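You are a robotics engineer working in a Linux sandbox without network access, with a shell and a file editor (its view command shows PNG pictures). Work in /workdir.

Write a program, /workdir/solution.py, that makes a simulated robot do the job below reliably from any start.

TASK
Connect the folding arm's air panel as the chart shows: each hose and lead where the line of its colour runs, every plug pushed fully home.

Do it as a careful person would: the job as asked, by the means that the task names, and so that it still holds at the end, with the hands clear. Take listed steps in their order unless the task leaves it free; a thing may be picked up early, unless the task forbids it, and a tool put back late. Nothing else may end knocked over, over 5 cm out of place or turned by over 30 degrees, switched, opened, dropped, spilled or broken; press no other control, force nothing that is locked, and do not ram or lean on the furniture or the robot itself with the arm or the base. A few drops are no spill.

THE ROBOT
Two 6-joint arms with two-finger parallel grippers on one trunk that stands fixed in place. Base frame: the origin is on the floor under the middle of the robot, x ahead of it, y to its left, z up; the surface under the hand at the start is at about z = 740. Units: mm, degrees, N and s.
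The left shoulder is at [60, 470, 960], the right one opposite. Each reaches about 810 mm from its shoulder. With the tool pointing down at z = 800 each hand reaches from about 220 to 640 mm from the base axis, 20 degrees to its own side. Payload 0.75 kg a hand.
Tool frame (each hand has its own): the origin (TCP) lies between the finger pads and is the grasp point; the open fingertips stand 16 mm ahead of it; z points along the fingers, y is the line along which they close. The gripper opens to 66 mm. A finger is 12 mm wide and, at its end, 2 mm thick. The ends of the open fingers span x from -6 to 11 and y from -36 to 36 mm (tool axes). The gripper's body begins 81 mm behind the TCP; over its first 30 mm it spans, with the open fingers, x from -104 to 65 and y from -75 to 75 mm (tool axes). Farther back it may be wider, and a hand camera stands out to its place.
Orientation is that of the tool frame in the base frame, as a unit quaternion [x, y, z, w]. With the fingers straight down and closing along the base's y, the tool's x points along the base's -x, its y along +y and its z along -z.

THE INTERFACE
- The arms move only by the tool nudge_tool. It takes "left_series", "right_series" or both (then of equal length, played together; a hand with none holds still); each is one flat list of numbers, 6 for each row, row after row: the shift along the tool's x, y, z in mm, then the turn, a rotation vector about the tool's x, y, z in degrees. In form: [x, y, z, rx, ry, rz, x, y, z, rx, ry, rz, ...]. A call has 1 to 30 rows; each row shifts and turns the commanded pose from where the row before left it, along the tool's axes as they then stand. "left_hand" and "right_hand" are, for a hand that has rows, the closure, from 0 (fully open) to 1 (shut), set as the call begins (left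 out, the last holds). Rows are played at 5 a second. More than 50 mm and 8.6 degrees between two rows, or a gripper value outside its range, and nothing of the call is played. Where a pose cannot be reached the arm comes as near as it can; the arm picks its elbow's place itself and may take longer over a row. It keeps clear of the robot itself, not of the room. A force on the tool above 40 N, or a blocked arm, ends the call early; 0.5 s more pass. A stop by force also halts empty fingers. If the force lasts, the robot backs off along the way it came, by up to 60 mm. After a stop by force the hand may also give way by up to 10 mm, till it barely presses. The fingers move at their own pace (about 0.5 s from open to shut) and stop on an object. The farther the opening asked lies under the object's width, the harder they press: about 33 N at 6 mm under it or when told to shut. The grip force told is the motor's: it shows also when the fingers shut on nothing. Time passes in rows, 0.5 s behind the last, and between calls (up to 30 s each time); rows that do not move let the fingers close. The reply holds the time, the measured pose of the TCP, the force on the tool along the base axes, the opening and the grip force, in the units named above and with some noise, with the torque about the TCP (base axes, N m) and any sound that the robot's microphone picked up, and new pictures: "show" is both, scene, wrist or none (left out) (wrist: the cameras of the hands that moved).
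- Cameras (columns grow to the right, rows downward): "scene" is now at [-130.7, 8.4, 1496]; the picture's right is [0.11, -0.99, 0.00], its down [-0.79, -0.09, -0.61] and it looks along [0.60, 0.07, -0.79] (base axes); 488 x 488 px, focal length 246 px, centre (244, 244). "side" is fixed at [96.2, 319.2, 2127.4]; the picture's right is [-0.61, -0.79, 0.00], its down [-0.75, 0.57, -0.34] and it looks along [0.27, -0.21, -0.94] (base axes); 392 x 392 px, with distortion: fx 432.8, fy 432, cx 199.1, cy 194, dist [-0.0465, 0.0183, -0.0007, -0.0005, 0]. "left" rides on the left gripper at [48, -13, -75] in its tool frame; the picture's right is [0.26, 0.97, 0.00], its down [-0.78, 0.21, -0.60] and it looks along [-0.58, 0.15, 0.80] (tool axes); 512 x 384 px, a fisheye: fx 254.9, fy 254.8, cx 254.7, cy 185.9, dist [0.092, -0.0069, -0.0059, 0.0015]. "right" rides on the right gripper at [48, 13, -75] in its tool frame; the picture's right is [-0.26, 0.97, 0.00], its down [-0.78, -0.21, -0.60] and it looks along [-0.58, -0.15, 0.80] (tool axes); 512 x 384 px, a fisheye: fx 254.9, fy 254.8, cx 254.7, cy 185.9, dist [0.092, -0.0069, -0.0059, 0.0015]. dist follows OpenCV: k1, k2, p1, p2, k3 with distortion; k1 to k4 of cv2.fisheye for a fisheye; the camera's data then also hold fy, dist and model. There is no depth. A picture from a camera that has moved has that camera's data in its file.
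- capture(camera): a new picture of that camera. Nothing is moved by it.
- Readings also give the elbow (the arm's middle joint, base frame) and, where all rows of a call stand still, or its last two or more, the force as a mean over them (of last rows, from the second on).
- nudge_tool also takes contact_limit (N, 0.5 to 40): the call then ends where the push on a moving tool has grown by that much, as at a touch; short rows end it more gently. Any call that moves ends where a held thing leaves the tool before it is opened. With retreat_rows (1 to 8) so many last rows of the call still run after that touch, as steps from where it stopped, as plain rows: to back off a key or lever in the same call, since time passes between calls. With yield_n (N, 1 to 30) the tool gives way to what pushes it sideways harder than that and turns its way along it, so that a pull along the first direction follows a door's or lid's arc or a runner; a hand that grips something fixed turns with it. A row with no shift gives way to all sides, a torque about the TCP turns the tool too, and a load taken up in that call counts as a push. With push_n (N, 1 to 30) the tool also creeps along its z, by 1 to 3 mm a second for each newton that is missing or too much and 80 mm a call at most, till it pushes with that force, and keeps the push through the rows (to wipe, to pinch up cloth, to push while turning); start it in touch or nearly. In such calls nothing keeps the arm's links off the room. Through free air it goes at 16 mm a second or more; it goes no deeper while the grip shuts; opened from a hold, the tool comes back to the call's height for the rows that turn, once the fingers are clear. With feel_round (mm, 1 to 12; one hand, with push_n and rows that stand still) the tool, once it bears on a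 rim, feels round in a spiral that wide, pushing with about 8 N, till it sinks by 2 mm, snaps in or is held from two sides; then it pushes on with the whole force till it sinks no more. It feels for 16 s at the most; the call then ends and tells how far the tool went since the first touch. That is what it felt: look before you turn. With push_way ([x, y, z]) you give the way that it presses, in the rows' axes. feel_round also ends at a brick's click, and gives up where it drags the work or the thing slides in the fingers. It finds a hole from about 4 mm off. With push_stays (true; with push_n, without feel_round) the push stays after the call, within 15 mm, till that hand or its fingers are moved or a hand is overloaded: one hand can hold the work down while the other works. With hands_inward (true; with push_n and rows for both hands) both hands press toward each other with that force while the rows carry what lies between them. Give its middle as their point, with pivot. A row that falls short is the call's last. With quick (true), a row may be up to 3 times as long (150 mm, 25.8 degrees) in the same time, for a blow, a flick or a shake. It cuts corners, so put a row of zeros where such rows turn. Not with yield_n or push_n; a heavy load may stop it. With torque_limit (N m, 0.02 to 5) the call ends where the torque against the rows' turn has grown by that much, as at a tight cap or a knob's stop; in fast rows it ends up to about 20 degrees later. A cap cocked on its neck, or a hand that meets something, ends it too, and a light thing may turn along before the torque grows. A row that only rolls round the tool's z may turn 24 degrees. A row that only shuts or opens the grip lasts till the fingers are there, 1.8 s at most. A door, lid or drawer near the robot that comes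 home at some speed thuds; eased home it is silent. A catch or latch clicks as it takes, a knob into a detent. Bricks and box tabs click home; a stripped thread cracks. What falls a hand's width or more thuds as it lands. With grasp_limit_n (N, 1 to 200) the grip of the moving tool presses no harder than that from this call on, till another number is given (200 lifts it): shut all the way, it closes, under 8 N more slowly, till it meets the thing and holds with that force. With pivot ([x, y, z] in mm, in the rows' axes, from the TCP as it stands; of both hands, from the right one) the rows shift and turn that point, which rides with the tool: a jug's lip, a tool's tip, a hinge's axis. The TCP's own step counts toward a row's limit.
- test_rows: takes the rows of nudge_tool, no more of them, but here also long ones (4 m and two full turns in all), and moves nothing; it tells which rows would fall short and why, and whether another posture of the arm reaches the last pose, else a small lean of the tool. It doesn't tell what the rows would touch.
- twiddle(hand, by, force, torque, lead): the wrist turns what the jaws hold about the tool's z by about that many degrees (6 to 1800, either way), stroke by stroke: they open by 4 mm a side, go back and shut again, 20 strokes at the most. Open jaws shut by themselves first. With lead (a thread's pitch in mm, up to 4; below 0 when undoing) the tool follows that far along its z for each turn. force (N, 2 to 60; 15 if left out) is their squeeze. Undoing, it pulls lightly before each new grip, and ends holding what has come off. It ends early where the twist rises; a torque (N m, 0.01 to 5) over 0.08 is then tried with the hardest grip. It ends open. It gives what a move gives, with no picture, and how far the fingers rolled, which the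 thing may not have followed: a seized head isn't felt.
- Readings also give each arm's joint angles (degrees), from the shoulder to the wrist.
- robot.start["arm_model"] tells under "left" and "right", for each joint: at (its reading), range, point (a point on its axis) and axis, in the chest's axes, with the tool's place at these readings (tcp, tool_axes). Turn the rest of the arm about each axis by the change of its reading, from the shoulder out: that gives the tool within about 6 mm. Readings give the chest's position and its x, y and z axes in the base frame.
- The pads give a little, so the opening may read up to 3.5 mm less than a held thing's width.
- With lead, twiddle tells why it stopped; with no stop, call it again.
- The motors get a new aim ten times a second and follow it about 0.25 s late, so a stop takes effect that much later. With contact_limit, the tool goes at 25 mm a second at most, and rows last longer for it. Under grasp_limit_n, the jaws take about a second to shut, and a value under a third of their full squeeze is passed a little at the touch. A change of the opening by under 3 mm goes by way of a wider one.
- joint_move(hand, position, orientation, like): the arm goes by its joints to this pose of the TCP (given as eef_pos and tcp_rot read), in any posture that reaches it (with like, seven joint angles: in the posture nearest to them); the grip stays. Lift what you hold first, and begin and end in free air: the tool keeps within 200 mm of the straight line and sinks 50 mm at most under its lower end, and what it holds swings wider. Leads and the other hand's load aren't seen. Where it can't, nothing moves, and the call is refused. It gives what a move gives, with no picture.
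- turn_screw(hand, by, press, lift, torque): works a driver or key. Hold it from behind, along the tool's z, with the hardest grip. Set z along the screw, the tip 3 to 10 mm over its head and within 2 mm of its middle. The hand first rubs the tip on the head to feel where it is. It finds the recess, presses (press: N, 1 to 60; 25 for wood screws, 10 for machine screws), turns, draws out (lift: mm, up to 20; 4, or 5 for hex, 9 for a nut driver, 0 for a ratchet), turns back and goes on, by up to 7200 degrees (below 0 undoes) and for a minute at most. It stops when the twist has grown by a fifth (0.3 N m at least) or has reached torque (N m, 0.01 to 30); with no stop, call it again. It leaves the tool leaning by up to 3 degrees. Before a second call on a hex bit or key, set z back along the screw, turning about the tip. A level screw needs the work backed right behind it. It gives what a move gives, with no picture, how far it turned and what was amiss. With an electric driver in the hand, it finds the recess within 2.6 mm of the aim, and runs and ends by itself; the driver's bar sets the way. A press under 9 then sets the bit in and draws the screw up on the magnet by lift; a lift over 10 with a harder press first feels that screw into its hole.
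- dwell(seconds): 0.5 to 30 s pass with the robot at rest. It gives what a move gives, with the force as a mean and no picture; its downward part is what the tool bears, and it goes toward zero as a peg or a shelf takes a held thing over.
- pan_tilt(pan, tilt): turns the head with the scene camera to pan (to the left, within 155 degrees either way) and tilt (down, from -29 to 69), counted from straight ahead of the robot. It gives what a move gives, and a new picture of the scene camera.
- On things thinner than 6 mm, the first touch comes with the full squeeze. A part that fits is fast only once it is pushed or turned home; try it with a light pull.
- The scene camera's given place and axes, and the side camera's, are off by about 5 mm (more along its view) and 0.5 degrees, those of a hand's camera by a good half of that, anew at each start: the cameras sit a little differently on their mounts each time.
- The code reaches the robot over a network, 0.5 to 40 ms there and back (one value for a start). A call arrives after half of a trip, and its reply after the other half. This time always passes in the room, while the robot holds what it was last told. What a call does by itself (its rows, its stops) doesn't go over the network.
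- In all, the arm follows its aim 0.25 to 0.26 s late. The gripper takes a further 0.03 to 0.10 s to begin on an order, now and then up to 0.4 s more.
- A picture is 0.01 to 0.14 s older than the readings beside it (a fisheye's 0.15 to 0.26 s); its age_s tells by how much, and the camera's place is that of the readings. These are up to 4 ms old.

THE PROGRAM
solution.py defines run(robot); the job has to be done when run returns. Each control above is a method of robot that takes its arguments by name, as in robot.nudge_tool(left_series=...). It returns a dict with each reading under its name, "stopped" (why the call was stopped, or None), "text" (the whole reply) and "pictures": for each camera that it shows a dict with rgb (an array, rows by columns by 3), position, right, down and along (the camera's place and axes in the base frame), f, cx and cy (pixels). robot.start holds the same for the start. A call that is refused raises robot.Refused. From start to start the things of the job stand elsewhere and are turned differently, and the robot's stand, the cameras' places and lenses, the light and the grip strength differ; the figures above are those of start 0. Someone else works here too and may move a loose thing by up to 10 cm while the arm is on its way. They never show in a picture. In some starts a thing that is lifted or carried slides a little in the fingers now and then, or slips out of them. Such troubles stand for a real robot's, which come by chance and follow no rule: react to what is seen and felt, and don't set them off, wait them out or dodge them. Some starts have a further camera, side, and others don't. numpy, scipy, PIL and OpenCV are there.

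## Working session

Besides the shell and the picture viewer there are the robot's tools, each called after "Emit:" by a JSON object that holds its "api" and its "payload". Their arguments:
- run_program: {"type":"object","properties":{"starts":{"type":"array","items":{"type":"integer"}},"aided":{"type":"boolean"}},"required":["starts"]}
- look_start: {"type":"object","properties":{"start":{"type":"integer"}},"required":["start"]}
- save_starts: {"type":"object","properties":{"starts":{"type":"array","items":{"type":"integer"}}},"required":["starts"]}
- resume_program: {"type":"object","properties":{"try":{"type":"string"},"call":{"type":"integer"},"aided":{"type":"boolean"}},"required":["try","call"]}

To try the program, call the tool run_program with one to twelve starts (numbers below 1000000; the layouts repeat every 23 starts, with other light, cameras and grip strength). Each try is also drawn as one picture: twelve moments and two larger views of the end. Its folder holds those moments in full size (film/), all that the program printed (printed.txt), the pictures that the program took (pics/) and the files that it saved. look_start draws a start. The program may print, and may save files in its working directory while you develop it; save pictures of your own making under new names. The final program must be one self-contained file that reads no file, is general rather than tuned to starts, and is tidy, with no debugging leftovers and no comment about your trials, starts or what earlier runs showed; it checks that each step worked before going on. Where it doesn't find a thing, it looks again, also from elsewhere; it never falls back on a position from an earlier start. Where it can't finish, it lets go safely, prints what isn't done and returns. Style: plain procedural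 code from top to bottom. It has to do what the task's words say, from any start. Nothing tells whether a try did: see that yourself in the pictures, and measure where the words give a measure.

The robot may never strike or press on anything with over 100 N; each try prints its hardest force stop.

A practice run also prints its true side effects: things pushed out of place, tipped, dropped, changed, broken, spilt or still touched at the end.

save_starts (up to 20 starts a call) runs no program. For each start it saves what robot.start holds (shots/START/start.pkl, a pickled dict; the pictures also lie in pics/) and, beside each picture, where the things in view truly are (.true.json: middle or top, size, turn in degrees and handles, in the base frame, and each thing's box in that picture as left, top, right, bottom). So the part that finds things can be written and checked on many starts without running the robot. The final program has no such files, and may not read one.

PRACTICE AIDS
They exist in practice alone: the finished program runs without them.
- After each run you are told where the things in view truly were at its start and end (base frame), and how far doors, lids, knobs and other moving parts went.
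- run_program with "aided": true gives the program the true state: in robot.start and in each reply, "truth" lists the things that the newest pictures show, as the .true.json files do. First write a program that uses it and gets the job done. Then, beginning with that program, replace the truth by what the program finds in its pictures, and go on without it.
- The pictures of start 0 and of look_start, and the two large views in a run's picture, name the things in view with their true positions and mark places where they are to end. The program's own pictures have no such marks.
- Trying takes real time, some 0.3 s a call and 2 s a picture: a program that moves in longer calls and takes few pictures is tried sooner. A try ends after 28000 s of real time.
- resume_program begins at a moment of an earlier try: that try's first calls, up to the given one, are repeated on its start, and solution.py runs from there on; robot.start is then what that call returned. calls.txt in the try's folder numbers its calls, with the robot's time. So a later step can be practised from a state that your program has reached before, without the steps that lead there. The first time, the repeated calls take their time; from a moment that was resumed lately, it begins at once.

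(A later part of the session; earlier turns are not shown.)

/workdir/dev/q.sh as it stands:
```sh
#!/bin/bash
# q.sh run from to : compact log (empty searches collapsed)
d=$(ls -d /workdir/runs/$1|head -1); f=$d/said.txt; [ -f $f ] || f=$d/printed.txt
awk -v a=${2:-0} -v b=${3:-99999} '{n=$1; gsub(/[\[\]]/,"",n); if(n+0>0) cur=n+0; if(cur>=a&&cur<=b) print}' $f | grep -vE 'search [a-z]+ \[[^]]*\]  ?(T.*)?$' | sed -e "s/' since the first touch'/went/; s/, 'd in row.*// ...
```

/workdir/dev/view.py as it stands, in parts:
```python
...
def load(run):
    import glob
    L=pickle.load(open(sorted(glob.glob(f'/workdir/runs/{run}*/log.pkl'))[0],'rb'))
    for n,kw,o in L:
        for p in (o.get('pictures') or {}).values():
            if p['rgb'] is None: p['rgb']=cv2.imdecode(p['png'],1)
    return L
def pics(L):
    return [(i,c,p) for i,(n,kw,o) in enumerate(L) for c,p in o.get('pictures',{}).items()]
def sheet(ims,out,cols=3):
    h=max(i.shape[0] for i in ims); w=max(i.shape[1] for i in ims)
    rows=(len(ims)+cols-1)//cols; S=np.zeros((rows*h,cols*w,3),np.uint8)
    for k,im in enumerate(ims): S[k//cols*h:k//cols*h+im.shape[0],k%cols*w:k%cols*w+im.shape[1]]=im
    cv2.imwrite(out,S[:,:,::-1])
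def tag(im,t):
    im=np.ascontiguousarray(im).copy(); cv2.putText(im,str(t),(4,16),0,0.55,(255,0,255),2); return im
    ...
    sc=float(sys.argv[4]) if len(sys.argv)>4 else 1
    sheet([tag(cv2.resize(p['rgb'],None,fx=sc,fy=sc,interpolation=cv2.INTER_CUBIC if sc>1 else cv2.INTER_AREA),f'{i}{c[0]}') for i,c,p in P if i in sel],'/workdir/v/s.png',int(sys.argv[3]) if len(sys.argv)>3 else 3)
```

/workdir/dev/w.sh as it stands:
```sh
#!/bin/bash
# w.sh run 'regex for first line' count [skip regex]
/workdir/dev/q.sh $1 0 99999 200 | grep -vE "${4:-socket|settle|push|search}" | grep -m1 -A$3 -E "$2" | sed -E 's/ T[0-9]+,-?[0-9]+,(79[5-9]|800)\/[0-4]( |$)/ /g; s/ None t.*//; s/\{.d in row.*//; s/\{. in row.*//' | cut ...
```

```bash
cd /workdir/dev; cat > zoom.py <<'E'
"zoom.py 'run:call,call ...' cols : the finger region of hand pictures, enlarged"
from view import *
ims=[]
for a in sys.argv[1].split(' '):
    n,cs=a.split(':'); P={i:(c,p) for i,c,p in pics(load(n.replace('s','_start')))}
    for i in map(int,cs.split(',')):
        i=min(P,key=lambda k:abs(k-i)); c,p=P[i]; x0=165 if c=='right' else 175
        ims.append(tag(cv2.resize(p['rgb'][70:270,x0:x0+170][::-1,::-1],None,fx=2,fy=2,interpolation=cv2.INTER_CUBIC),f'{n}:{i}'))
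sheet(ims,'/workdir/v/s.png',int(sys.argv[2]))
E
python3 zoom.py "021s22:205,216 021s7:278,295 021s10:277,288 021s5:$(grep -A4 'plug in ARM' ../runs/021_start5/said.txt | sed -n 4p | cut -d' ' -f1) 021s20:$(grep -A4 'plug in ARM' ../runs/021_start20/said.txt | sed -n 4p | cut -d' ' -f1)" 4; ./w.sh 021_start22 "plug in UP" 30 "settle|search|socket|held|push (9|13)"; for n in 5 20; do ./w.sh 021_start$n "plug in ARM" 16 "settle|search|push (9|13|19|22|25|28|31)"; done
```

```text
201 plug in UP right cost 5.2 8.0
208 dab [-0.5 -0.9 1.3]
212 push 16 19.5 [2.1, 4.6, 14.7] 
219 dab [0.1 1.1 5.1]
223 push 16 19.7 [-1.0, -1.2, 16.8] 
230 dab [-0.3 0.4 2.5]
234 push 16 11.5 [1.0, 2.5, 14.8] 
235 push 19 11.1 [1.9, 0.3, 16.9] 
236 push 22 10.5 [2.0, 4.1, 22.2] 
237 push 25 10.2 [1.3, 1.7, 22.8] 
238 push 28 9.6 [4.5, 2.3, 26.4] 
239 push 31 8.7 [2.1, 1.7, 27.6] 
240 push 33 7.5 [6.1, 5.3, 29.8] 
247 dab [-0.3 -0.1 2.2]
251 push 16 17.6 [3.2, 4.8, 16.1] 
258 dab [0.3 0. 3.8]
262 push 16 18.2 [1.0, -1.3, 14.1] 
269 dab [ 1. -0.1 3.8]
273 push 16 18.0 [7.0, 11.5, 18.2] 
280 dab [-0.3 0.2 4. ]
284 push 16 18.5 [-0.7, -1.5, 13.8] 
291 set down [2.1 0.7 0.8] F[ 2. -0. 6.] T328,-78,749/90
296 PLAN gre349.0,-87.6,752.0 h138 r-17 s0.69 UP 5.0 right (0, 0, 45) straight
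298 near gre347.9,-85.7,749.5 h137 r-20 s0.69 T346,-86,751/71
301 over gre347.3,-85.3,749.5 h137 r-19 s0.73
304 down [ 0.2 3.1 -5.2] F[-1. 0. 2.]
307 plug in UP right cost 4.2 16.0
314 dab [-0.6 -0.1 0.8]
318 push 16 10.0 [4.1, 1.6, 12.8] 
 [319] None {'heard': 'snap'}
319 push 19 6.6 [4.5, 3.8, 15.2] snap
296 plug in ARM right cost 1.2 64.0
298 held along 27.7 perp -8.2 y 0.7 a 44.6 s0.73 o11.5 T582,-94,847/0
298 socket [-1.3 0.7 -2.1] 3 False
300 held along 27.6 perp -8.2 y 0.7 a 44.2 s0.72 o11.5 T582,-93,820/1
300 socket [-0.9 0.9 -1.5] 2 False
303 dab [0. 1.2 2.8]
307 push 16 20.5 [-1.6, 0.4, 15.0] 
311 held along 27.7 perp -8.8 y 0.7 a 44.0 s0.66 o11.5 T579,-95,818/0
311 socket [-1.2 -0.8 -1.2] 3 True
314 dab [ 0.4 -1. 4.1]
318 push 16 20.3 [1.3, 0.4, 17.4] 
322 held along 27.7 perp -8.5 y 0.3 a 44.1 s0.72 o11.5 T579,-96,819/1
322 socket [-1.1 -0.5 -1. ] 3 True
325 dab [-0.3 -0.4 3.1]
 [329] None {'heard': 'snap'}
329 push 16 11.8 [6.1, 3.6, 13.8] snap
337 PLAN blu457.3,356.8,747.0 h-71 r1 s0.73 OUT 1.3 left (0, 0, 37) straight
280 plug in ARM right cost 2.4 64.0
282 held along 25.6 perp -11.0 y -1.0 a 53.9 s0.64 o11.8 T583,-41,848/3
282 socket [-0. -4.2 -1.6] 4 True
284 held along 25.9 perp -10.6 y -0.7 a 52.9 s0.70 o11.8 T581,-46,816/3
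284 socket [-1. -2.8 -3.3] 2 True
287 dab [-0.1 0.2 2.9]
291 push 16 13.8 [5.4, 6.5, 10.3] 
295 held along 27.4 perp -8.8 y -1.0 a 42.4 s0.67 o11.8 T580,-48,807/5
295 socket [-0.5 -1.8 -2.1] 2 True
298 dab [-0.7 0.8 0.8]
302 push 16 19.7 [4.2, 2.6, 16.3] 
306 held along 26.7 perp -9.6 y -1.6 a 46.0 s0.62 o11.8 T580,-45,816/5
306 socket [-1.3 -4. -2.8] 3 True
309 dab [-0.3 -0.8 4.2]
 [313] None {'heard': 'snap'}
313 push 16 10.5 [1.1, 1.5, 16.2] snap
321 PLAN blu352.0,257.2,747.2 h-103 r1 s0.80 OUT 1.5 left (0, 0, 37) straight
```

View /workdir/v/s.png

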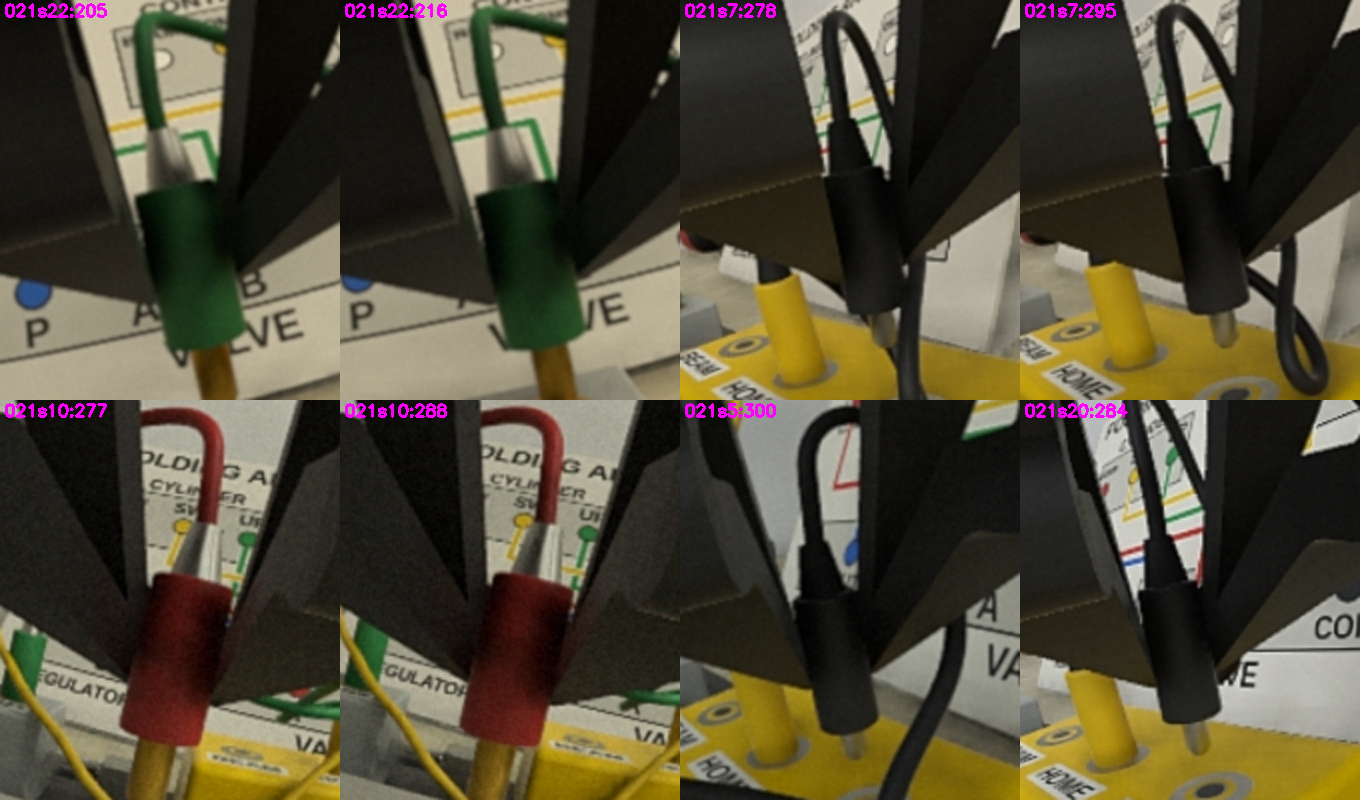

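```bash
cd /workdir; ls; ls dev dev/src 2>/dev/null; wc -l dev/src/*.py src/*.py 2>/dev/null; cat dev/b.sh
```

```text
__pycache__
dev
old
pics
runs
shots
solution.py
src
start0
v
dev:
a1.py
a2.py
a3.py
b.sh
ba0.py
cal.py
cal2.py
cam.py
col.py
crop.py
e.py
e1.py
ed.py
ex1.py
ex2.py
ex3.py
ex4.py
ex5.py
ex6.py
exl.py
exlib.py
fitrod.py
fitrod2.py
fitrod3.py
jm.py
lay.py
mkheld.py
mklay.py
mkloose.py
mv.py
p.sh
pan.py
pl.py
q.sh
r.sh
rec.py
rod.py
s.sh
s1.py
s2.py
s3.py
strat.py
t1.py
t10.py
t11.py
t12.py
t13.py
t14.py
t15.py
t16.py
t17.py
t18.py
t19.py
t2.py
t20.py
t21.py
t22.py
t23.py
t24.py
t25.py
t26.py
t27.py
t28.py
t3.py
t30.py
t31.py
t32.py
t33.py
t34.py
t35.py
t36.py
t37.py
t38.py
t39.py
t4.py
t5.py
t6.py
t7.py
t8.py
t9.py
tools.py
top.py
view.py
w.sh
world.py
x1.py
x2.py
zoom.py
  259 src/10_motion.py
  104 src/20_camera.py
  199 src/30_plugs.py
  130 src/40_panel.py
   84 src/50_room.py
  141 src/60_survey.py
  157 src/70_plan.py
  229 src/80_handle.py
  164 src/90_job.py
 1467 total
#!/bin/bash
# build: b.sh [extra python appended]   |  b.sh final
cd /workdir
if [ "$1" = final ]; then cat src/*.py | grep -vE '^\s*say(_if)?\(' > solution.py; else cat src/*.py dev/rec.py > solution.py; echo -e "$1" >> solution.py; fi
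python3 -m py_compile solution.py && wc -l solution.py
```

```bash
cd /workdir; cat src/10_motion.py src/20_camera.py
```

```text
"""Connect the folding arm's air panel: both plugs of five hoses and leads, each pushed home in its socket.

The hands' cameras first measure the panel and, by its sockets, the errors of the arms. Each plug is then gripped
aslant, rolled upright and pushed into its socket. A plug that no arm can take that way is first laid down anew.
"""
import cv2
import numpy as np
from scipy import ndimage
from scipy.optimize import least_squares
from scipy.spatial.transform import Rotation

# The lines of the chart, in an order of work in which no plug stands in the hand's way.
WIRING = {"yellow": ("SW", "HOME"), "green": ("B", "UP"), "red": ("DOWN", "A"), "black": ("COIL", "ARM"),
          "blue": ("OUT", "P")}
# For each socket, the heading toward free table, and that of a hand from which a cable bends that way.
OPEN_SIDE = {"SW": (82, 10), "HOME": (-100, -10), "B": (160, 100), "UP": (90, 10), "DOWN": (105, 10), "A": (170, 100),
             "COIL": (-100, -10), "ARM": (-90, -10), "OUT": (125, 10), "P": (170, 100)}
UP = np.array([0.0, 0.0, 1.0])
LEVEL = np.array([1.0, 1.0, 0.0])
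TABLE_Z = 740.0


# ---------------------------------------------------------------- geometry

def length(v):
    return np.linalg.norm(v, axis=-1)


def unit(v):
    return v / (length(v)[..., None] + 1e-12)


def turn(axis, degrees):
    i, j = {"x": (1, 2), "y": (2, 0), "z": (0, 1)}[axis]
    angle = np.radians(degrees)
    matrix = np.zeros(np.shape(angle) + (3, 3)) + np.eye(3)
    matrix[..., i, i] = matrix[..., j, j] = np.cos(angle)
    matrix[..., j, i], matrix[..., i, j] = np.sin(angle), -np.sin(angle)
    return matrix


def spin(vector):
    return Rotation.from_rotvec(vector, degrees=True).as_matrix()


def spin_of(matrix):
    return Rotation.from_matrix(matrix).as_rotvec(degrees=True)


def bearing(v):
    return np.degrees(np.arctan2(v[..., 1], v[..., 0]))


def rise_of(v):
    return np.degrees(np.arctan2(v[..., 2], length(v[..., :2])))


def direction(heading, rise=0.0):
    return (turn("z", heading) @ turn("y", -rise))[..., 0]


def leaning(heading, lean):
    """Tool axes for fingers that point down and lean toward a heading, with the camera below them."""
    return turn("z", heading) @ turn("y", 180 - lean)


def lattice(*ticks):
    return [a.ravel() for a in np.meshgrid(*ticks, indexing="ij")]


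# ---------------------------------------------------------------- arms

SIGN = {"left": -1, "right": 1}
UPPER_ARM, FOREARM, HAND = np.array([59.55, 0.0, 300.0]), 300.0, 199.7
TOOL_AT_ZERO = turn("y", 90)
# What is used of each joint's range: clear of the stops, of the stretched elbow and of the straight wrist.
JOINT_RANGE = np.array([[-120, -90, 28, -168, 14, -168], [120, 65, 165, 168, 119, 168]])
PARKED = np.array([0.0, -15.0, 118.0, 0.0, 77.0, 0.0])
LEARNING = np.array([0.4, 0.7, 0.6, 0.3, 0.4, 0.3])
# N m for each degree by which a joint lags behind its aim.
STIFFNESS = np.array([3.0, 4.0, 5.0, 1.3, 3.0, 0.8])


def shoulder(side):
    return np.array([60.0, -470.0 * SIGN[side], 960.0])


def forward(side, q):
    waist, lift, elbow, roll, pitch, twist = np.moveaxis(q, -1, 0)
    upper = turn("z", SIGN[side] * waist) @ turn("y", lift)
    fore = upper @ turn("y", elbow - 90)
    axes = fore @ turn("x", SIGN[side] * roll) @ turn("y", pitch) @ turn("x", SIGN[side] * twist) @ TOOL_AT_ZERO
    return shoulder(side) + upper @ UPPER_ARM + FOREARM * fore[..., 0] + HAND * axes[..., 2], axes


def inverse(side, place, axes):
    """Joint angles for tool poses. Out of reach, the arm comes out stretched."""
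    wrist = place - HAND * axes[..., 2] - shoulder(side)
    upper = length(UPPER_ARM)
    span = np.clip(length(wrist), 50, upper + FOREARM - 0.01)
    upper_rise = rise_of(wrist) + np.degrees(np.arccos((upper**2 + span**2 - FOREARM**2) / (2 * upper * span)))
    fore_rise = rise_of(wrist) - np.degrees(np.arccos((FOREARM**2 + span**2 - upper**2) / (2 * FOREARM * span)))
    lift = rise_of(UPPER_ARM) - upper_rise
    m = turn("y", fore_rise) @ turn("z", -bearing(wrist)) @ axes @ TOOL_AT_ZERO.T
    roll = np.degrees(np.arctan2(m[..., 1, 0], -m[..., 2, 0]))
    pitch = np.degrees(np.arccos(np.clip(m[..., 0, 0], -1, 1)))
    twist = np.degrees(np.arctan2(m[..., 0, 1], m[..., 0, 2]))
    s = SIGN[side]
    return np.stack([s * bearing(wrist), lift, 90 - fore_rise - lift, s * roll, pitch, s * twist], -1)


def strain(q):
    """How awkward postures are: near 0 in the middle of the joints' ranges, infinite outside them."""
    margin = np.minimum(q - JOINT_RANGE[0], JOINT_RANGE[1] - q)
    return np.where(margin.min(-1) > 0, 3 * np.exp(-np.abs(margin) / 10).sum(-1), np.inf)


def slopes_of(side, q):
    """How far the tool goes for a degree of each joint."""
    return (forward(side, q + 0.01 * np.eye(6))[0] - forward(side, q)[0]) / 0.01


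def nudged(side, q, place, count=6):
    """The posture near q that brings the tool to a place close by, with only its first joints."""
    slopes = slopes_of(side, q)[:count]
    change = slopes @ np.linalg.solve(slopes.T @ slopes + 2 * np.eye(3), place - forward(side, q)[0])
    return q + np.pad(change, (0, 6 - count))


def read_joints(reading, side):
    """The joint readings, sharpened by the finer reading of the tool's place."""
    return nudged(side, np.delete(reading[side + "_joint angles"], 2), np.array(reading[side + "_eef_pos"]))


def joints(job, side):
    """The true joint angles: the readings with the offsets that the calibration found."""
    return read_joints(job["reading"], side) + job[side]["offset"]


def tool(job, side):
    return forward(side, joints(job, side))


def opening(job, side):
    return job["reading"][side + "_opening"]


def play(job, side, rows, **options):
    """Play rows on one hand. Gives the reason of a stop, or None."""
    arm = job[side]
    reading = job["reading"] = job["robot"].nudge_tool(
        **{side + "_series": np.ravel(rows).tolist(), side + "_hand": float(1 - arm["width"] / 66)}, **options)
    job["heard"] += str(reading.get("heard", ""))
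    job["popped"] |= "pop" in str(reading.get("heard", ""))
    stop = reading["stopped"] or next((name for name in reading if "out of reach" in name), None)
    if stop:
        arm.update(aim=read_joints(reading, side), sure=False)
    return stop


def send(job, side, aims, still=1):
    """Play aims for the joint readings as rows of the tool."""
    postures = [job[side]["aim"]]
    for aim in aims + aims[-1:] * still:
        (p0, r0), (p1, r1) = forward(side, postures[-1]), forward(side, aim)
        parts = int(max(length(p1 - p0) / 42, length(spin_of(r0.T @ r1)) / 7.6,
                        np.abs(aim - postures[-1]).max() / 8)) + 1
        postures += list(np.linspace(postures[-1], aim, parts + 1)[1:])
    places, axes = forward(side, np.array(postures))
    rows = [np.r_[(places[k + 1] - places[k]) @ axes[k], spin_of(axes[k].T @ axes[k + 1])]
            for k in range(len(postures) - 1)]
    for first in range(0, len(rows), 30):
        job[side]["aim"] = postures[:first + 31][-1]
        stop = play(job, side, rows[first:first + 30])
        if stop:
            return stop
    return None


def leads(job, side, q):
    """How far the aim must lie from a posture to overcome weight and friction: for falling and for growing angles."""
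    place, axes = forward(side, q)
    reach = length((place - HAND * axes[:, 2] - shoulder(side)) * LEVEL)
    return job[side]["learnt"] + [[-0.17, -0.75 - reach / 330, -0.8, -0.3, -0.4, -0.3],
                                  [0.17, -0.2, 0.1, 0.3, 0.1, 0.3]]


def follow(job, side, path, learn=False, push=0):
    """Move through postures. With learn, the leads are corrected by what is missing at the end. With push, the soft
    joints are then wound up so that the tool bears straight down with so many newtons."""
    arm = job[side]
    last = joints(job, side)
    lead = np.clip(arm["aim"] + arm["offset"] - last, *leads(job, side, last))
    way, aims = np.zeros(6), []
    for q in path:
        moving = np.abs(q - last) > 0.04
        way, last = np.where(moving, np.sign(q - last), way), np.where(moving, q, last)
        aims.append(q + np.select([way < 0, way > 0], leads(job, side, q), lead) - arm["offset"])
    if push:
        aims.append(aims[-1] - push * np.degrees(slopes_of(side, last)[:, 2]) / 1000 / STIFFNESS)
    stop = send(job, side, aims)
    if learn and not stop:
        missing = np.clip(path[-1] - joints(job, side), -0.6, 0.6)
        arm["learnt"] = np.clip(arm["learnt"] + LEARNING * missing * [way < 0, way > 0], -0.9, 0.9)
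    return stop


def bear_down(job, side, force):
    """Wind up the soft joints by what the motors lack to press straight down with so many newtons."""
    lacking = force * UP - job["reading"][side + "_contact_force"]
    return send(job, side, [job[side]["aim"] - np.degrees(slopes_of(side, joints(job, side)) @ lacking) / 1000 / STIFFNESS])


def slide(job, side, place, axes, step=16, **options):
    """Move the tool along a straight line."""
    q, (p0, r0) = joints(job, side), tool(job, side)
    swing = spin_of(r0.T @ axes)
    count = int(max(length(place - p0) / step, length(swing) / 6)) + 1
    shares = np.linspace(0, 1, count + 1)[1:, None]
    path = inverse(side, p0 + shares * (place - p0), r0 @ spin(shares * swing))
    if np.abs(np.diff(np.vstack([q, path]), axis=0)).max() > 40:
        return "out of reach"
    return follow(job, side, list(path), **options)


def settle(job, side, place, axes, within):
    """Bring the tool to a pose in free air, correcting it till it is so near."""
    for _ in range(3):
        stop = slide(job, side, place, axes, learn=True)
        if stop or length(tool(job, side)[0] - place) < within:
            break
    say_if(length(tool(job, side)[0] - place) > within, "  settle", tool(job, side)[0] - place)
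    return stop


def lift(job, side, height):
    place, axes = tool(job, side)
    return slide(job, side, place + height * UP, axes, step=22)


def grip(job, side, width, **options):
    """Set the fingers' opening. A finger that sticks on the table stops the call, and is free after that."""
    job[side]["width"] = width
    for _ in range(4):
        if not play(job, side, np.zeros((3, 6)), **options):
            return


def take_aim(job, side, q):
    """Go to a posture in free air by the joints, after which the arm's aim is known exactly. Tells whether it could."""
    aim = q - job[side]["offset"] + leads(job, side, q).mean(0)
    place, axes = forward(side, aim)
    try:
        job["reading"] = job["robot"].joint_move(hand=side, position=place.tolist(), like=np.insert(aim, 2, 0).tolist(),
                                                 orientation=Rotation.from_matrix(axes).as_quat().tolist())
    except job["robot"].Refused:
        return False
    job[side].update(aim=aim, sure=not job["reading"]["stopped"])
    return True


# ---------------------------------------------------------------- cameras

# Tints beside that of the table: log(red / green), log(blue / green).
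TINT = {"red": (0.95, 0.03), "green": (-0.7, -0.35), "blue": (-0.54, 0.69), "yellow": (0.12, -0.95),
        "brass": (0.25, -0.8)}


def view_of(picture):
    u, _, v = np.linalg.svd(np.array([picture["right"], picture["down"], picture["along"]], float).T)
    return dict(picture, axes=u @ v, position=np.array(picture["position"], float),
                image=np.asarray(picture["rgb"], np.float32))


def true_view(side, view, q, offset, mount):
    """A hand camera's view as it truly is, for so much offset of the joints and of its mount."""
    (p0, p1), (r0, r1) = forward(side, np.array([q, q + offset]))
    return dict(view, position=p1 + r1 @ ((view["position"] - p0) @ r0 + mount[:3]),
                axes=r1 @ spin(mount[3:]) @ r0.T @ view["axes"])


def moved_view(view, change):
    return dict(view, position=view["position"] + change[:3], axes=spin(change[3:]) @ view["axes"])


def look(job, side):
    arm = job[side]
    given = view_of(job["robot"].capture(camera=side)["pictures"][side])
    q = read_joints(job["reading"], side)
    view = true_view(side, given, q, arm["offset"], arm["mount"])
    view["taken"] = side, {key: value for key, value in given.items() if key not in ("image", "rgb")}, q
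    view["table"] = arm["table"] = table_colour(view, arm["table"])
    return view


def lens(view, angle):
    k, a2 = view["dist"], angle * angle
    return 1 + a2 * (k[0] + a2 * (k[1] + a2 * (k[2] + a2 * k[3])))


def project(view, points):
    p = (points - view["position"]) @ view["axes"]
    if view.get("model") == "fisheye":
        off = np.hypot(p[..., 0], p[..., 1]) + 1e-9
        angle = np.minimum(np.arctan2(off, p[..., 2]), 1.5)
        scale = angle * lens(view, angle) / off
    else:
        scale = 1 / np.maximum(p[..., 2], 1e-3)
    return np.stack([view["cx"] + view["f"] * scale * p[..., 0],
                     view["cy"] + view.get("fy", view["f"]) * scale * p[..., 1]], -1)


def sight(view, pixels):
    """Directions in which pixels of a hand's camera look."""
    xy = (np.asarray(pixels, float) - [view["cx"], view["cy"]]) / [view["f"], view["fy"]]
    off = length(xy)[..., None] + 1e-9
    angle = off
    for _ in range(10):
        angle = off / lens(view, angle)
    return np.concatenate([xy / off * np.sin(angle), np.cos(angle)], -1) @ view["axes"].T


def read(image, pixels):
    pixels = pixels.astype(np.float32)
    return cv2.remap(image, pixels[..., 0], pixels[..., 1], cv2.INTER_LINEAR)


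def in_picture(view, pixels, margin=3):
    height, width = view["image"].shape[:2]
    return np.all((pixels > margin) & (pixels < np.array([width, height]) - 1 - margin), axis=-1)


def level_grid(centre, reach, step):
    """Points of a level square: rows run along x, columns along y."""
    ticks = np.arange(-int(reach / step), int(reach / step) + 1) * step
    x, y = np.meshgrid(ticks, ticks, indexing="ij")
    return centre + np.stack([x, y, 0 * x], -1)


def table_colour(view, otherwise):
    """The colour of the lit table, against which all other colours are judged."""
    pixels = project(view, level_grid(np.array([480.0, 0, TABLE_Z]), 600, 6)[65:140])
    colours = read(view["image"], pixels)[in_picture(view, pixels, 20)] + 4
    tint = np.log(colours / colours[:, 1:2])
    colours = colours[(np.abs(tint[:, 0] - 0.07) < 0.2) & (np.abs(tint[:, 2] + 0.22) < 0.17) & (colours[:, 1] > 80)]
    if len(colours) < 200:
        return otherwise
    return np.median(colours[colours[:, 1] >= 0.7 * np.percentile(colours[:, 1], 80)], axis=0)


def likeness(view, colour):
    """For each pixel, from 0 to 1, how well it matches a colour."""
    if colour not in view:
        light = np.log((cv2.GaussianBlur(view["image"], (0, 0), 0.7) + 4) / view["table"])
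        a, b = light[..., 0] - light[..., 1], light[..., 2] - light[..., 1]
        if colour == "black":
            strength, purity = (1.5 * (b - a) - light[..., 2] - 0.65) / 0.55, (0.45 - np.hypot(a, b - 0.15)) / 0.15
        else:
            ta, tb = np.array(TINT[colour]) / np.sum(np.square(TINT[colour]))
            along, across = a * ta + b * tb, np.abs(a * tb - b * ta)
            strength, purity = (along - 0.2) / 0.4, (0.2 + 0.4 * along - across) / 0.15
        view[colour] = np.float32(np.clip(strength, 0, 1) * np.clip(purity, 0, 1))
    return view[colour]
```

```bash
cd /workdir; cat src/30_plugs.py src/40_panel.py
```

```text
# ---------------------------------------------------------------- plugs
# A plug is given by its colour, the middle of its barrel's front face and its axis, which points along the pin.

BARREL, TAIL = 28.0, 10.0
HOSE = {"radius": 7.42, "pin": 14.0, "shank": 3.45, "tip": 2.3}
LEAD = {"radius": 6.42, "pin": 9.3, "shank": 2.65, "tip": 1.1}
ON_BARREL = 40
KIND = {"red": HOSE, "green": HOSE, "blue": HOSE, "yellow": LEAD, "black": LEAD}


def middle_of(plug):
    return plug["face"] - BARREL / 2 * plug["axis"]


def outline(eye, face, axis, kind):
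    """Points on the outline of plugs as seen from a place, and the outward direction at each. The first lie on the
    barrel, the others on the tail and the tip of the pin."""
    face, axis = face[..., None, :], axis[..., None, :]
    height = np.sum((eye - face) * axis, -1, keepdims=True)
    toward = eye - face - height * axis
    distance, toward = length(toward)[..., None], unit(toward)
    across = np.cross(axis, toward)

    def flanks(places, radii):
        cos = np.minimum(np.tile(radii, 2)[:, None] / distance, 0.9)
        normals = cos * toward + np.repeat([-1, 1], len(places))[:, None] * np.sqrt(1 - cos**2) * across
        return face + np.tile(places, 2)[:, None] * axis + np.tile(radii, 2)[:, None] * normals, normals

    def rim(place, radius, way, angles):
        angles = np.radians(np.r_[angles, np.negative(angles)])[:, None]
        far_side = np.clip(way * (height - place) / distance / 0.03, -1, 1)
        points = face + place * axis + radius * (np.sin(angles) * across - far_side * np.cos(angles) * toward)
        normals = unit(np.cross(points - eye, np.cross(points - face, axis)))
        return points, way * normals * np.sign(np.sum(normals * axis, -1, keepdims=True))

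    radius, on_tail = kind["radius"], np.array([2.5, 5, 7.5])
    parts = (flanks(-np.linspace(1.5, BARREL - 1.5, 12), np.full(12, radius)), rim(0, radius, 1, [8, 20, 34, 43, 52, 61]),
             rim(0.25 - BARREL, radius, -1, [45, 55]), flanks(-BARREL - on_tail, 4.78 - 0.175 * on_tail),
             flanks(kind["pin"] * np.array([0.45, 0.65]), np.full(2, kind["shank"])),
             rim(-BARREL - TAIL, 3.0, -1, [10, 28]), rim(kind["pin"], kind["tip"], 1, [10, 35]))
    return (np.concatenate(part, -2) for part in zip(*parts))


def cover(view, colour, faces, axes, gap):
    """For many guessed poses: how much the colour fills the barrel and ends within a gap of its outline."""
    points, normals = (part[:, :ON_BARREL] for part in outline(view["position"], faces, axes, KIND[colour]))
    inside, outside = (read(likeness(view, colour), project(view, points + k * normals)) for k in (-gap, gap))
    return (inside - outside).mean(-1)


def find_edges(view, colour, face, axis, reach):
    """Near each point of a barrel's outline, the pixel at which its colour ends."""
    points, normals = outline(view["position"], face, axis, KIND[colour])
    pixels = project(view, points)
    outward = unit(project(view, points + 0.1 * normals) - pixels)
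    steps = np.arange(-reach - 2.5, reach + 2.6, 0.25)
    line = pixels[:, None] + steps[:, None] * outward[:, None]
    profile = np.mean([read(view["image"], line + k * outward[:, None, ::-1] * [1, -1]) for k in (-1, 0, 1)], axis=0)
    match = read(likeness(view, colour), line)
    drop = match[:, :-20] - match[:, 20:]
    drop[ON_BARREL * (reach > 1.5):] = 1
    slope = length(ndimage.gaussian_filter1d(profile, 2.8, axis=1, order=1))[:, 10:-10]
    best = np.argmax(np.sqrt(slope) * drop * np.exp(-0.5 * (steps[10:-10] / reach)**2), axis=1)
    rows, light = np.arange(len(points)), profile**2
    share = np.einsum("nsc,nc->ns", light, unit(light[rows, best + 18] - light[rows, best + 2]))
    rise = ndimage.gaussian_filter1d(share, 2.8, axis=1, order=1)[:, 10:-10]
    for _ in range(5):
        best = np.clip(best, 1, rise.shape[1] - 2)
        before, top, after = (rise[rows, best + k] for k in (-1, 0, 1))
        offset = steps[10:-10][best] + 0.125 * (after - before) / np.maximum(2 * top - before - after, 1e-6)
        found = (top >= np.maximum(before, after)) & (slope[rows, best] > 1) & (drop[rows, best] > 0.35)
        best = best + np.argmax([before, top, after], axis=0) - 1
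    return pixels + offset[:, None] * outward, outward, found & in_picture(view, pixels)


def fit_plug(view, colour, face, axis, doubt, reaches=(4, 3, 2, 1.5, 1, 1)):
    """Fit a plug's outline to a picture, seeking its edges within fewer and fewer pixels. doubt(face, axis) gives the
    misfit with what is known besides. The plug's share is the part of its outline that the picture confirms."""
    for reach in reaches:
        spots, outward, found = find_edges(view, colour, face, axis, reach)
        tilts = np.linalg.svd(axis[None])[2][1:] / 20
        changes = np.vstack([np.zeros(5), 0.01 * np.eye(5)])
        axes = unit(axis + changes[:, 3:] @ tilts)
        faces = face + changes[:, :3] + BARREL / 2 * (axes - axis)
        points, _ = outline(view["position"], faces, axes, KIND[colour])
        gaps = np.sum((project(view, points) - spots) * outward, -1)[:, found]
        misfits = np.hstack([gaps / 0.25, [doubt(*pose) for pose in zip(faces, axes)], changes / 3])
        slopes, change, slack = (misfits[1:] - misfits[0]) / 0.01, np.zeros(5), 0.2 + reach**2 / 14
        weights = np.ones(misfits.shape[1])
        for loose in (4, 3, 2, 1.5, 1, 1, 1):
            gap = 0.25 * (misfits[0] + change @ slopes)[:found.sum()]
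            weights[:found.sum()] = 1 / (1 + (gap / slack / loose)**2)
            change = -np.linalg.solve(slopes * weights @ slopes.T, slopes * weights @ misfits[0])
        turned = unit(axis + change[3:] @ tilts)
        face, axis = face + change[:3] + BARREL / 2 * (turned - axis), turned
    return {"colour": colour, "face": face, "axis": axis, "share": np.sum(np.exp(-(gap / 2 / slack)**2)) / len(found)}


def refit_plug(view, plug, axes, shifts, turns):
    """Find a plug again that may have shifted along the given axes and turned about them by up to so much."""
    ticks = [np.linspace(-most, most, 2 * int(most / step) + 1) * (most >= step)
             for most, step in zip(np.r_[shifts, turns], [2, 2, 2, 8, 8, 8])]
    tries = np.array(lattice(*ticks)).T
    pointers = spin(tries[:, 3:] @ axes.T) @ plug["axis"]
    faces = middle_of(plug) + tries[:, :3] @ axes.T + BARREL / 2 * pointers
    best = np.argmax(cover(view, plug["colour"], faces, pointers, 1.3) - 0.03 * length(tries / np.r_[shifts, turns]))

    def doubt(face, axis):
        shifted, turned = face - BARREL / 2 * axis - middle_of(plug), np.degrees(np.cross(plug["axis"], axis))
        return 2 * np.r_[shifted @ axes / shifts, turned @ axes / turns]

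    return fit_plug(view, plug["colour"], faces[best], pointers[best], doubt)


def pointing(view, colour, face, axis):
    """Evidence, from -2 to 2, that the pin is at the front of a guessed pose and the cable at its rear."""
    across = unit(np.cross(axis, face - view["position"]))

    def along(name, distances, spread):
        points = face + np.multiply.outer(distances, axis)[:, None] + np.multiply.outer(spread, across)
        return read(likeness(view, name), project(view, points)).max(1).mean()

    near, far, spread = np.array([4.0, 6, 8]), TAIL + np.array([5.0, 8, 11, 14]), np.arange(-3.0, 4.0)
    if KIND[colour] is HOSE:
        mark = along("brass", near + 3, [-1, 1]) - along("brass", -BARREL - near - 3, [-1, 1])
    else:
        mark = along("black", -BARREL - near, [-1, 1]) - along("black", near + 1, [0])
    return mark + along(colour, -BARREL - far, spread) - along(colour, far, spread)


def own_axes(axis):
    """Axes along a lying plug, across it and above it."""
    return turn("z", bearing(axis)) @ turn("y", -rise_of(axis))


def grounded(plug, eye):
    """A plug that seems sunk into the table, brought nearer to the eye till it lies on it."""
    middle, axis, level = middle_of(plug), unit(plug["axis"] * LEVEL), TABLE_Z + KIND[plug["colour"]]["radius"]
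    if middle[2] > level:
        return plug
    return dict(plug, axis=axis, face=middle + (eye - middle) * (level - middle[2]) / (eye - middle)[2] + BARREL / 2 * axis)


def merit(view, plug):
    """How surely a fitted plug is one: above 1 for a clear one."""
    colour, face, axis = plug["colour"], plug["face"], plug["axis"]
    filled = cover(view, colour, face[None], axis[None], 1.5)[0]
    return plug["share"] + 0.4 * min(filled, 0.7) + 0.15 * min(pointing(view, colour, face, axis), 1.2)


def plug_among(view, colour, middles, axes, raised):
    """The plug that fits the best of many guessed poses, with its merit."""
    scores = cover(view, colour, middles + BARREL / 2 * axes, axes, 2.0) if len(middles) else [0]
    if max(scores) < 0.3:
        return {"merit": 0}
    middle, axis = middles[np.argmax(scores)], axes[np.argmax(scores)]
    if pointing(view, colour, middle + BARREL / 2 * axis, axis) < 0:
        axis = -axis
    guess = {"colour": colour, "face": middle + BARREL / 2 * axis, "axis": axis}
    plug = refit_plug(view, guess, own_axes(axis), np.array([6, 4, 3 if raised else 1.5]), np.array([1, 12 if raised else 3, 8]))
    return dict(plug, merit=merit(view, plug) - 0.06 * raised)


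def find_bars(view, colour):
    """The places on the table and the headings at which a view shows a bar of a colour as thick as a plug."""
    radius = KIND[colour]["radius"]
    grid = level_grid(view["position"] * LEVEL + (TABLE_Z + radius) * UP, 330, 2.5)
    top = read(likeness(view, colour), project(view, grid))
    headings, scores = np.arange(0, 180, 15.0), []
    for heading in headings:
        along, across, _ = np.moveaxis(level_grid(np.zeros(3), 18, 2.5) @ turn("z", heading), -1, 0)
        strips = [(np.abs(along) < 12) & (np.abs(across - at) < width)
                  for at, width in ((0, radius - 1), (radius + 5, 2), (-radius - 5, 2))]
        inside, *sides = (cv2.filter2D(top, -1, strip / strip.sum()) for strip in strips)
        scores.append(inside - 0.7 * np.maximum(*sides) - 0.3 * np.minimum(*sides))
    best = cv2.GaussianBlur(np.max(scores, axis=0), (0, 0), 1)
    peaks = (best > 0.38) & (best == cv2.dilate(best, np.ones((7, 7))))
    return zip(grid[peaks], headings[np.argmax(scores, axis=0)[peaks]])


def find_plugs(view, colour, possible):
    """The loose plugs of a colour in a hand camera's view. possible(points, eye) tells where one may be seen."""
    eye, plugs = view["position"], []
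    for place, seen_heading in find_bars(view, colour):
        for heights, slopes in (([0], [0]), ([5, 12], [-18, -36]), ([25, 45], [0, -20, -40])):
            shift, heading, height, slope = lattice([-6.0, 0, 6], np.r_[-24:25:12, 156:205:12], heights, slopes)
            axes = direction(seen_heading + heading, slope)
            middles = place + (eye - place) / (eye - place)[2] * height[:, None] + shift[:, None] * axes
            allowed = possible(middles, eye)
            plug = plug_among(view, colour, middles[allowed], axes[allowed], heights[0] > 0)
            if plug["merit"] > 0.92 and possible(middle_of(plug), eye):
                plugs.append(plug)
            if plug["merit"] > 1.2:
                break
    plugs.sort(key=lambda plug: -plug["merit"])
    rays = [unit(middle_of(plug) - eye) for plug in plugs]
    return [plug for k, plug in enumerate(plugs) if all(length(np.cross(middle_of(plug) - eye, ray)) > 12 for ray in rays[:k])]


# ---------------------------------------------------------------- panel
# The panel's pose is the x and y of its socket COIL and its turn about z.

SOCKET_Z = TABLE_Z + 44.5
# Places of the sockets on the panel, from COIL: toward the back, toward the left.
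SOCKETS = {"COIL": (0, 0), "B": (0, 64), "A": (0, 112), "P": (0, 160), "OUT": (0, 238.2),
           "ARM": (122.6, -8.2), "HOME": (122.6, 33.8), "BEAM": (122.6, 75.8),
           "UP": (122.6, 174), "SW": (122.6, 231), "DOWN": (122.6, 288)}


def on_panel(panel, back, left, z=SOCKET_Z):
    return np.array([panel[0], panel[1], z]) + np.stack([back, left, 0 * back], -1) @ turn("z", panel[2]).T


def in_panel(panel, points):
    return (points - [panel[0], panel[1], 0]) @ turn("z", panel[2])


def socket_place(panel, name):
    return on_panel(panel, *SOCKETS[name])


def ring_map(view, centre, reach, step):
    """For each point of a level grid: how well the edges round it run like those of a socket's rings."""
    top = read(view["image"], project(view, level_grid(centre, reach, step)))
    top = cv2.GaussianBlur(top, (0, 0), 0.5 / step)
    gx, gy = (cv2.Sobel(top, cv2.CV_32F, *order) / (8 * step) for order in ((1, 0), (0, 1)))
    energy = (gx * gx + gy * gy).sum(2) + 60
    y, x, _ = np.moveaxis(level_grid(np.zeros(3), 12, step), -1, 0)
    r = np.hypot(x, y) + 1e-6
    weight = np.exp(-(r - 9.4)**2 / 1.5) + 1.5 * np.exp(-((r - 4.6) / 1.8)**4)
    weight /= weight.sum() * r**2
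    return (cv2.filter2D((gx * gx - gy * gy).sum(2) / energy, -1, weight * (x * x - y * y))
            + cv2.filter2D((2 * gx * gy).sum(2) / energy, -1, weight * 2 * x * y))


def find_rings(view, centre, reach, step):
    """The pixels at the middle of all that looks like a socket."""
    score = ring_map(view, centre, reach, step)
    grid = level_grid(centre, reach, step)
    peaks = (score > 0.4) & (score == cv2.dilate(score, np.ones((21, 21))))
    i, j = np.nonzero(peaks[1:-1, 1:-1]) + np.ones((2, 1), int)
    fine = [(c - a) / np.maximum(2 * (2 * score[i, j] - a - c), 1e-6)
            for a, c in ((score[i - 1, j], score[i + 1, j]), (score[i, j - 1], score[i, j + 1]))]
    pixels = project(view, grid[i, j] + step * np.stack(fine + [0 * i], -1))
    return pixels[in_picture(view, pixels, 6)]


def match_rings(view, places, rings, doubt):
    """The likeliest pairing of sockets with rings, for a view whose pose is in doubt by so much."""
    expected = project(view, places)
    slopes = np.stack([project(moved_view(view, 0.01 * e), places) - expected for e in np.eye(6)], -1) / 0.01
    gaps = rings[None] - expected[:, None]
    best = (0.0, [])
    for first in np.ndindex(*gaps.shape[:2]):
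        change, spread, pairs, merit, pair = np.zeros(6), np.diag(doubt**2), [], 0.0, first
        while True:
            scatter = slopes @ spread @ slopes.transpose(0, 2, 1) + 2.0**2 * np.eye(2)
            left = gaps - (slopes @ change)[:, None]
            surprise = np.einsum("srj,sjk,srk->sr", left, np.linalg.inv(scatter), left)
            for socket, ring in pairs:
                surprise[socket], surprise[:, ring] = np.inf, np.inf
            if pairs:
                pair = np.unravel_index(surprise.argmin(), surprise.shape)
            if surprise[pair] > 14:
                break
            gain = spread @ slopes[pair[0]].T @ np.linalg.inv(scatter[pair[0]])
            change, spread = change + gain @ left[pair], spread - gain @ slopes[pair[0]] @ spread
            merit += 15 - surprise[pair]
            pairs.append(pair)
        best = max(best, (merit, pairs))
    return best[1]


def locate(view, panel, names, doubt):
    """Correct a view's pose by the sockets that it shows. Gives the view and the pixels of those sockets."""
    doubt, change, seen = np.array(doubt, float), np.zeros(6), {}
    for share, step in ((1.0, 0.8), (0.3, 0.55)):
        moved = moved_view(view, change)
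        near = [name for name in names if in_picture(moved, project(moved, socket_place(panel, name)), -90 * share)]
        places = np.array([socket_place(panel, name) for name in near]).reshape(-1, 3)
        rings = find_rings(moved, on_panel(panel, 61, 140), 205, step)
        pairs = match_rings(moved, places, rings, share * doubt)
        if not pairs:
            break
        which, ring = np.array(pairs).T
        seen = {near[k]: rings[n] for k, n in pairs}
        change = least_squares(lambda x: np.r_[np.ravel(project(moved_view(view, x), places[which]) - rings[ring]) / 0.3,
                                               x / doubt], change, loss="soft_l1").x
    return moved_view(view, change), seen


def shows_bare(job, view, socket):
    """Whether a view shows the rings of a socket with no plug in them."""
    place = socket_place(job["panel"], socket)
    say_if(ring_map(view, place, 16, 0.55)[22:-22, 22:-22].max() > 0.5, "  ring", socket, "%.2f" % ring_map(view, place, 16, 0.55)[22:-22, 22:-22].max())
    return in_picture(view, project(view, place), 15) and ring_map(view, place, 16, 0.55)[22:-22, 22:-22].max() > 0.65


def calibrate(job):
    """Fit the panel's pose and the arms' offsets to all sockets that the hands' cameras have seen."""
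    doubts = np.array([0.6, 0.6, 0.6, 3, 3, 3, 2, 2, 2, 0.3, 0.3, 0.3])

    def misfit(x):
        arms = dict(zip(SIGN, x[3:].reshape(2, 12)))
        parts = [arm / doubts for arm in arms.values()]
        for (side, given, q), rings in job["sightings"]:
            view = true_view(side, given, q, arms[side][:6], arms[side][6:])
            places = on_panel(x[:3], *np.array([SOCKETS[name] for name in rings]).T)
            size = np.linalg.norm(places - view["position"], axis=1, keepdims=True) / view["f"]
            parts.append(np.ravel((project(view, places) - list(rings.values())) * size) / np.sqrt(len(rings)) / 0.6)
        return np.concatenate(parts)

    start = np.concatenate([job["panel"]] + [np.r_[job[side]["offset"], job[side]["mount"]] for side in SIGN])
    x = least_squares(misfit, start, loss="soft_l1", max_nfev=12).x
    job["panel"] = x[:3]
    for side, arm in zip(SIGN, x[3:].reshape(2, 12)):
        job[side]["offset"], job[side]["mount"] = arm[:6], arm[6:]


def guess_panel(view):
    """The panel's rough pose, from its yellow control box as the head sees it, or None."""
    grid = level_grid(np.array([550.0, 0, SOCKET_Z - 15]), 400, 4)
    yellow = read(likeness(view, "yellow"), project(view, grid)) > 0.6
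    boxes = cv2.boxFilter(yellow.astype(np.float32), -1, (31, 15)) - cv2.boxFilter(yellow.astype(np.float32), -1, (61, 45))
    boxes = cv2.GaussianBlur(boxes, (0, 0), 2)
    middle = grid[np.unravel_index(boxes.argmax(), boxes.shape)]
    return np.r_[middle[:2] - SOCKETS["HOME"], 0] if boxes.max() > 0.25 else None
```

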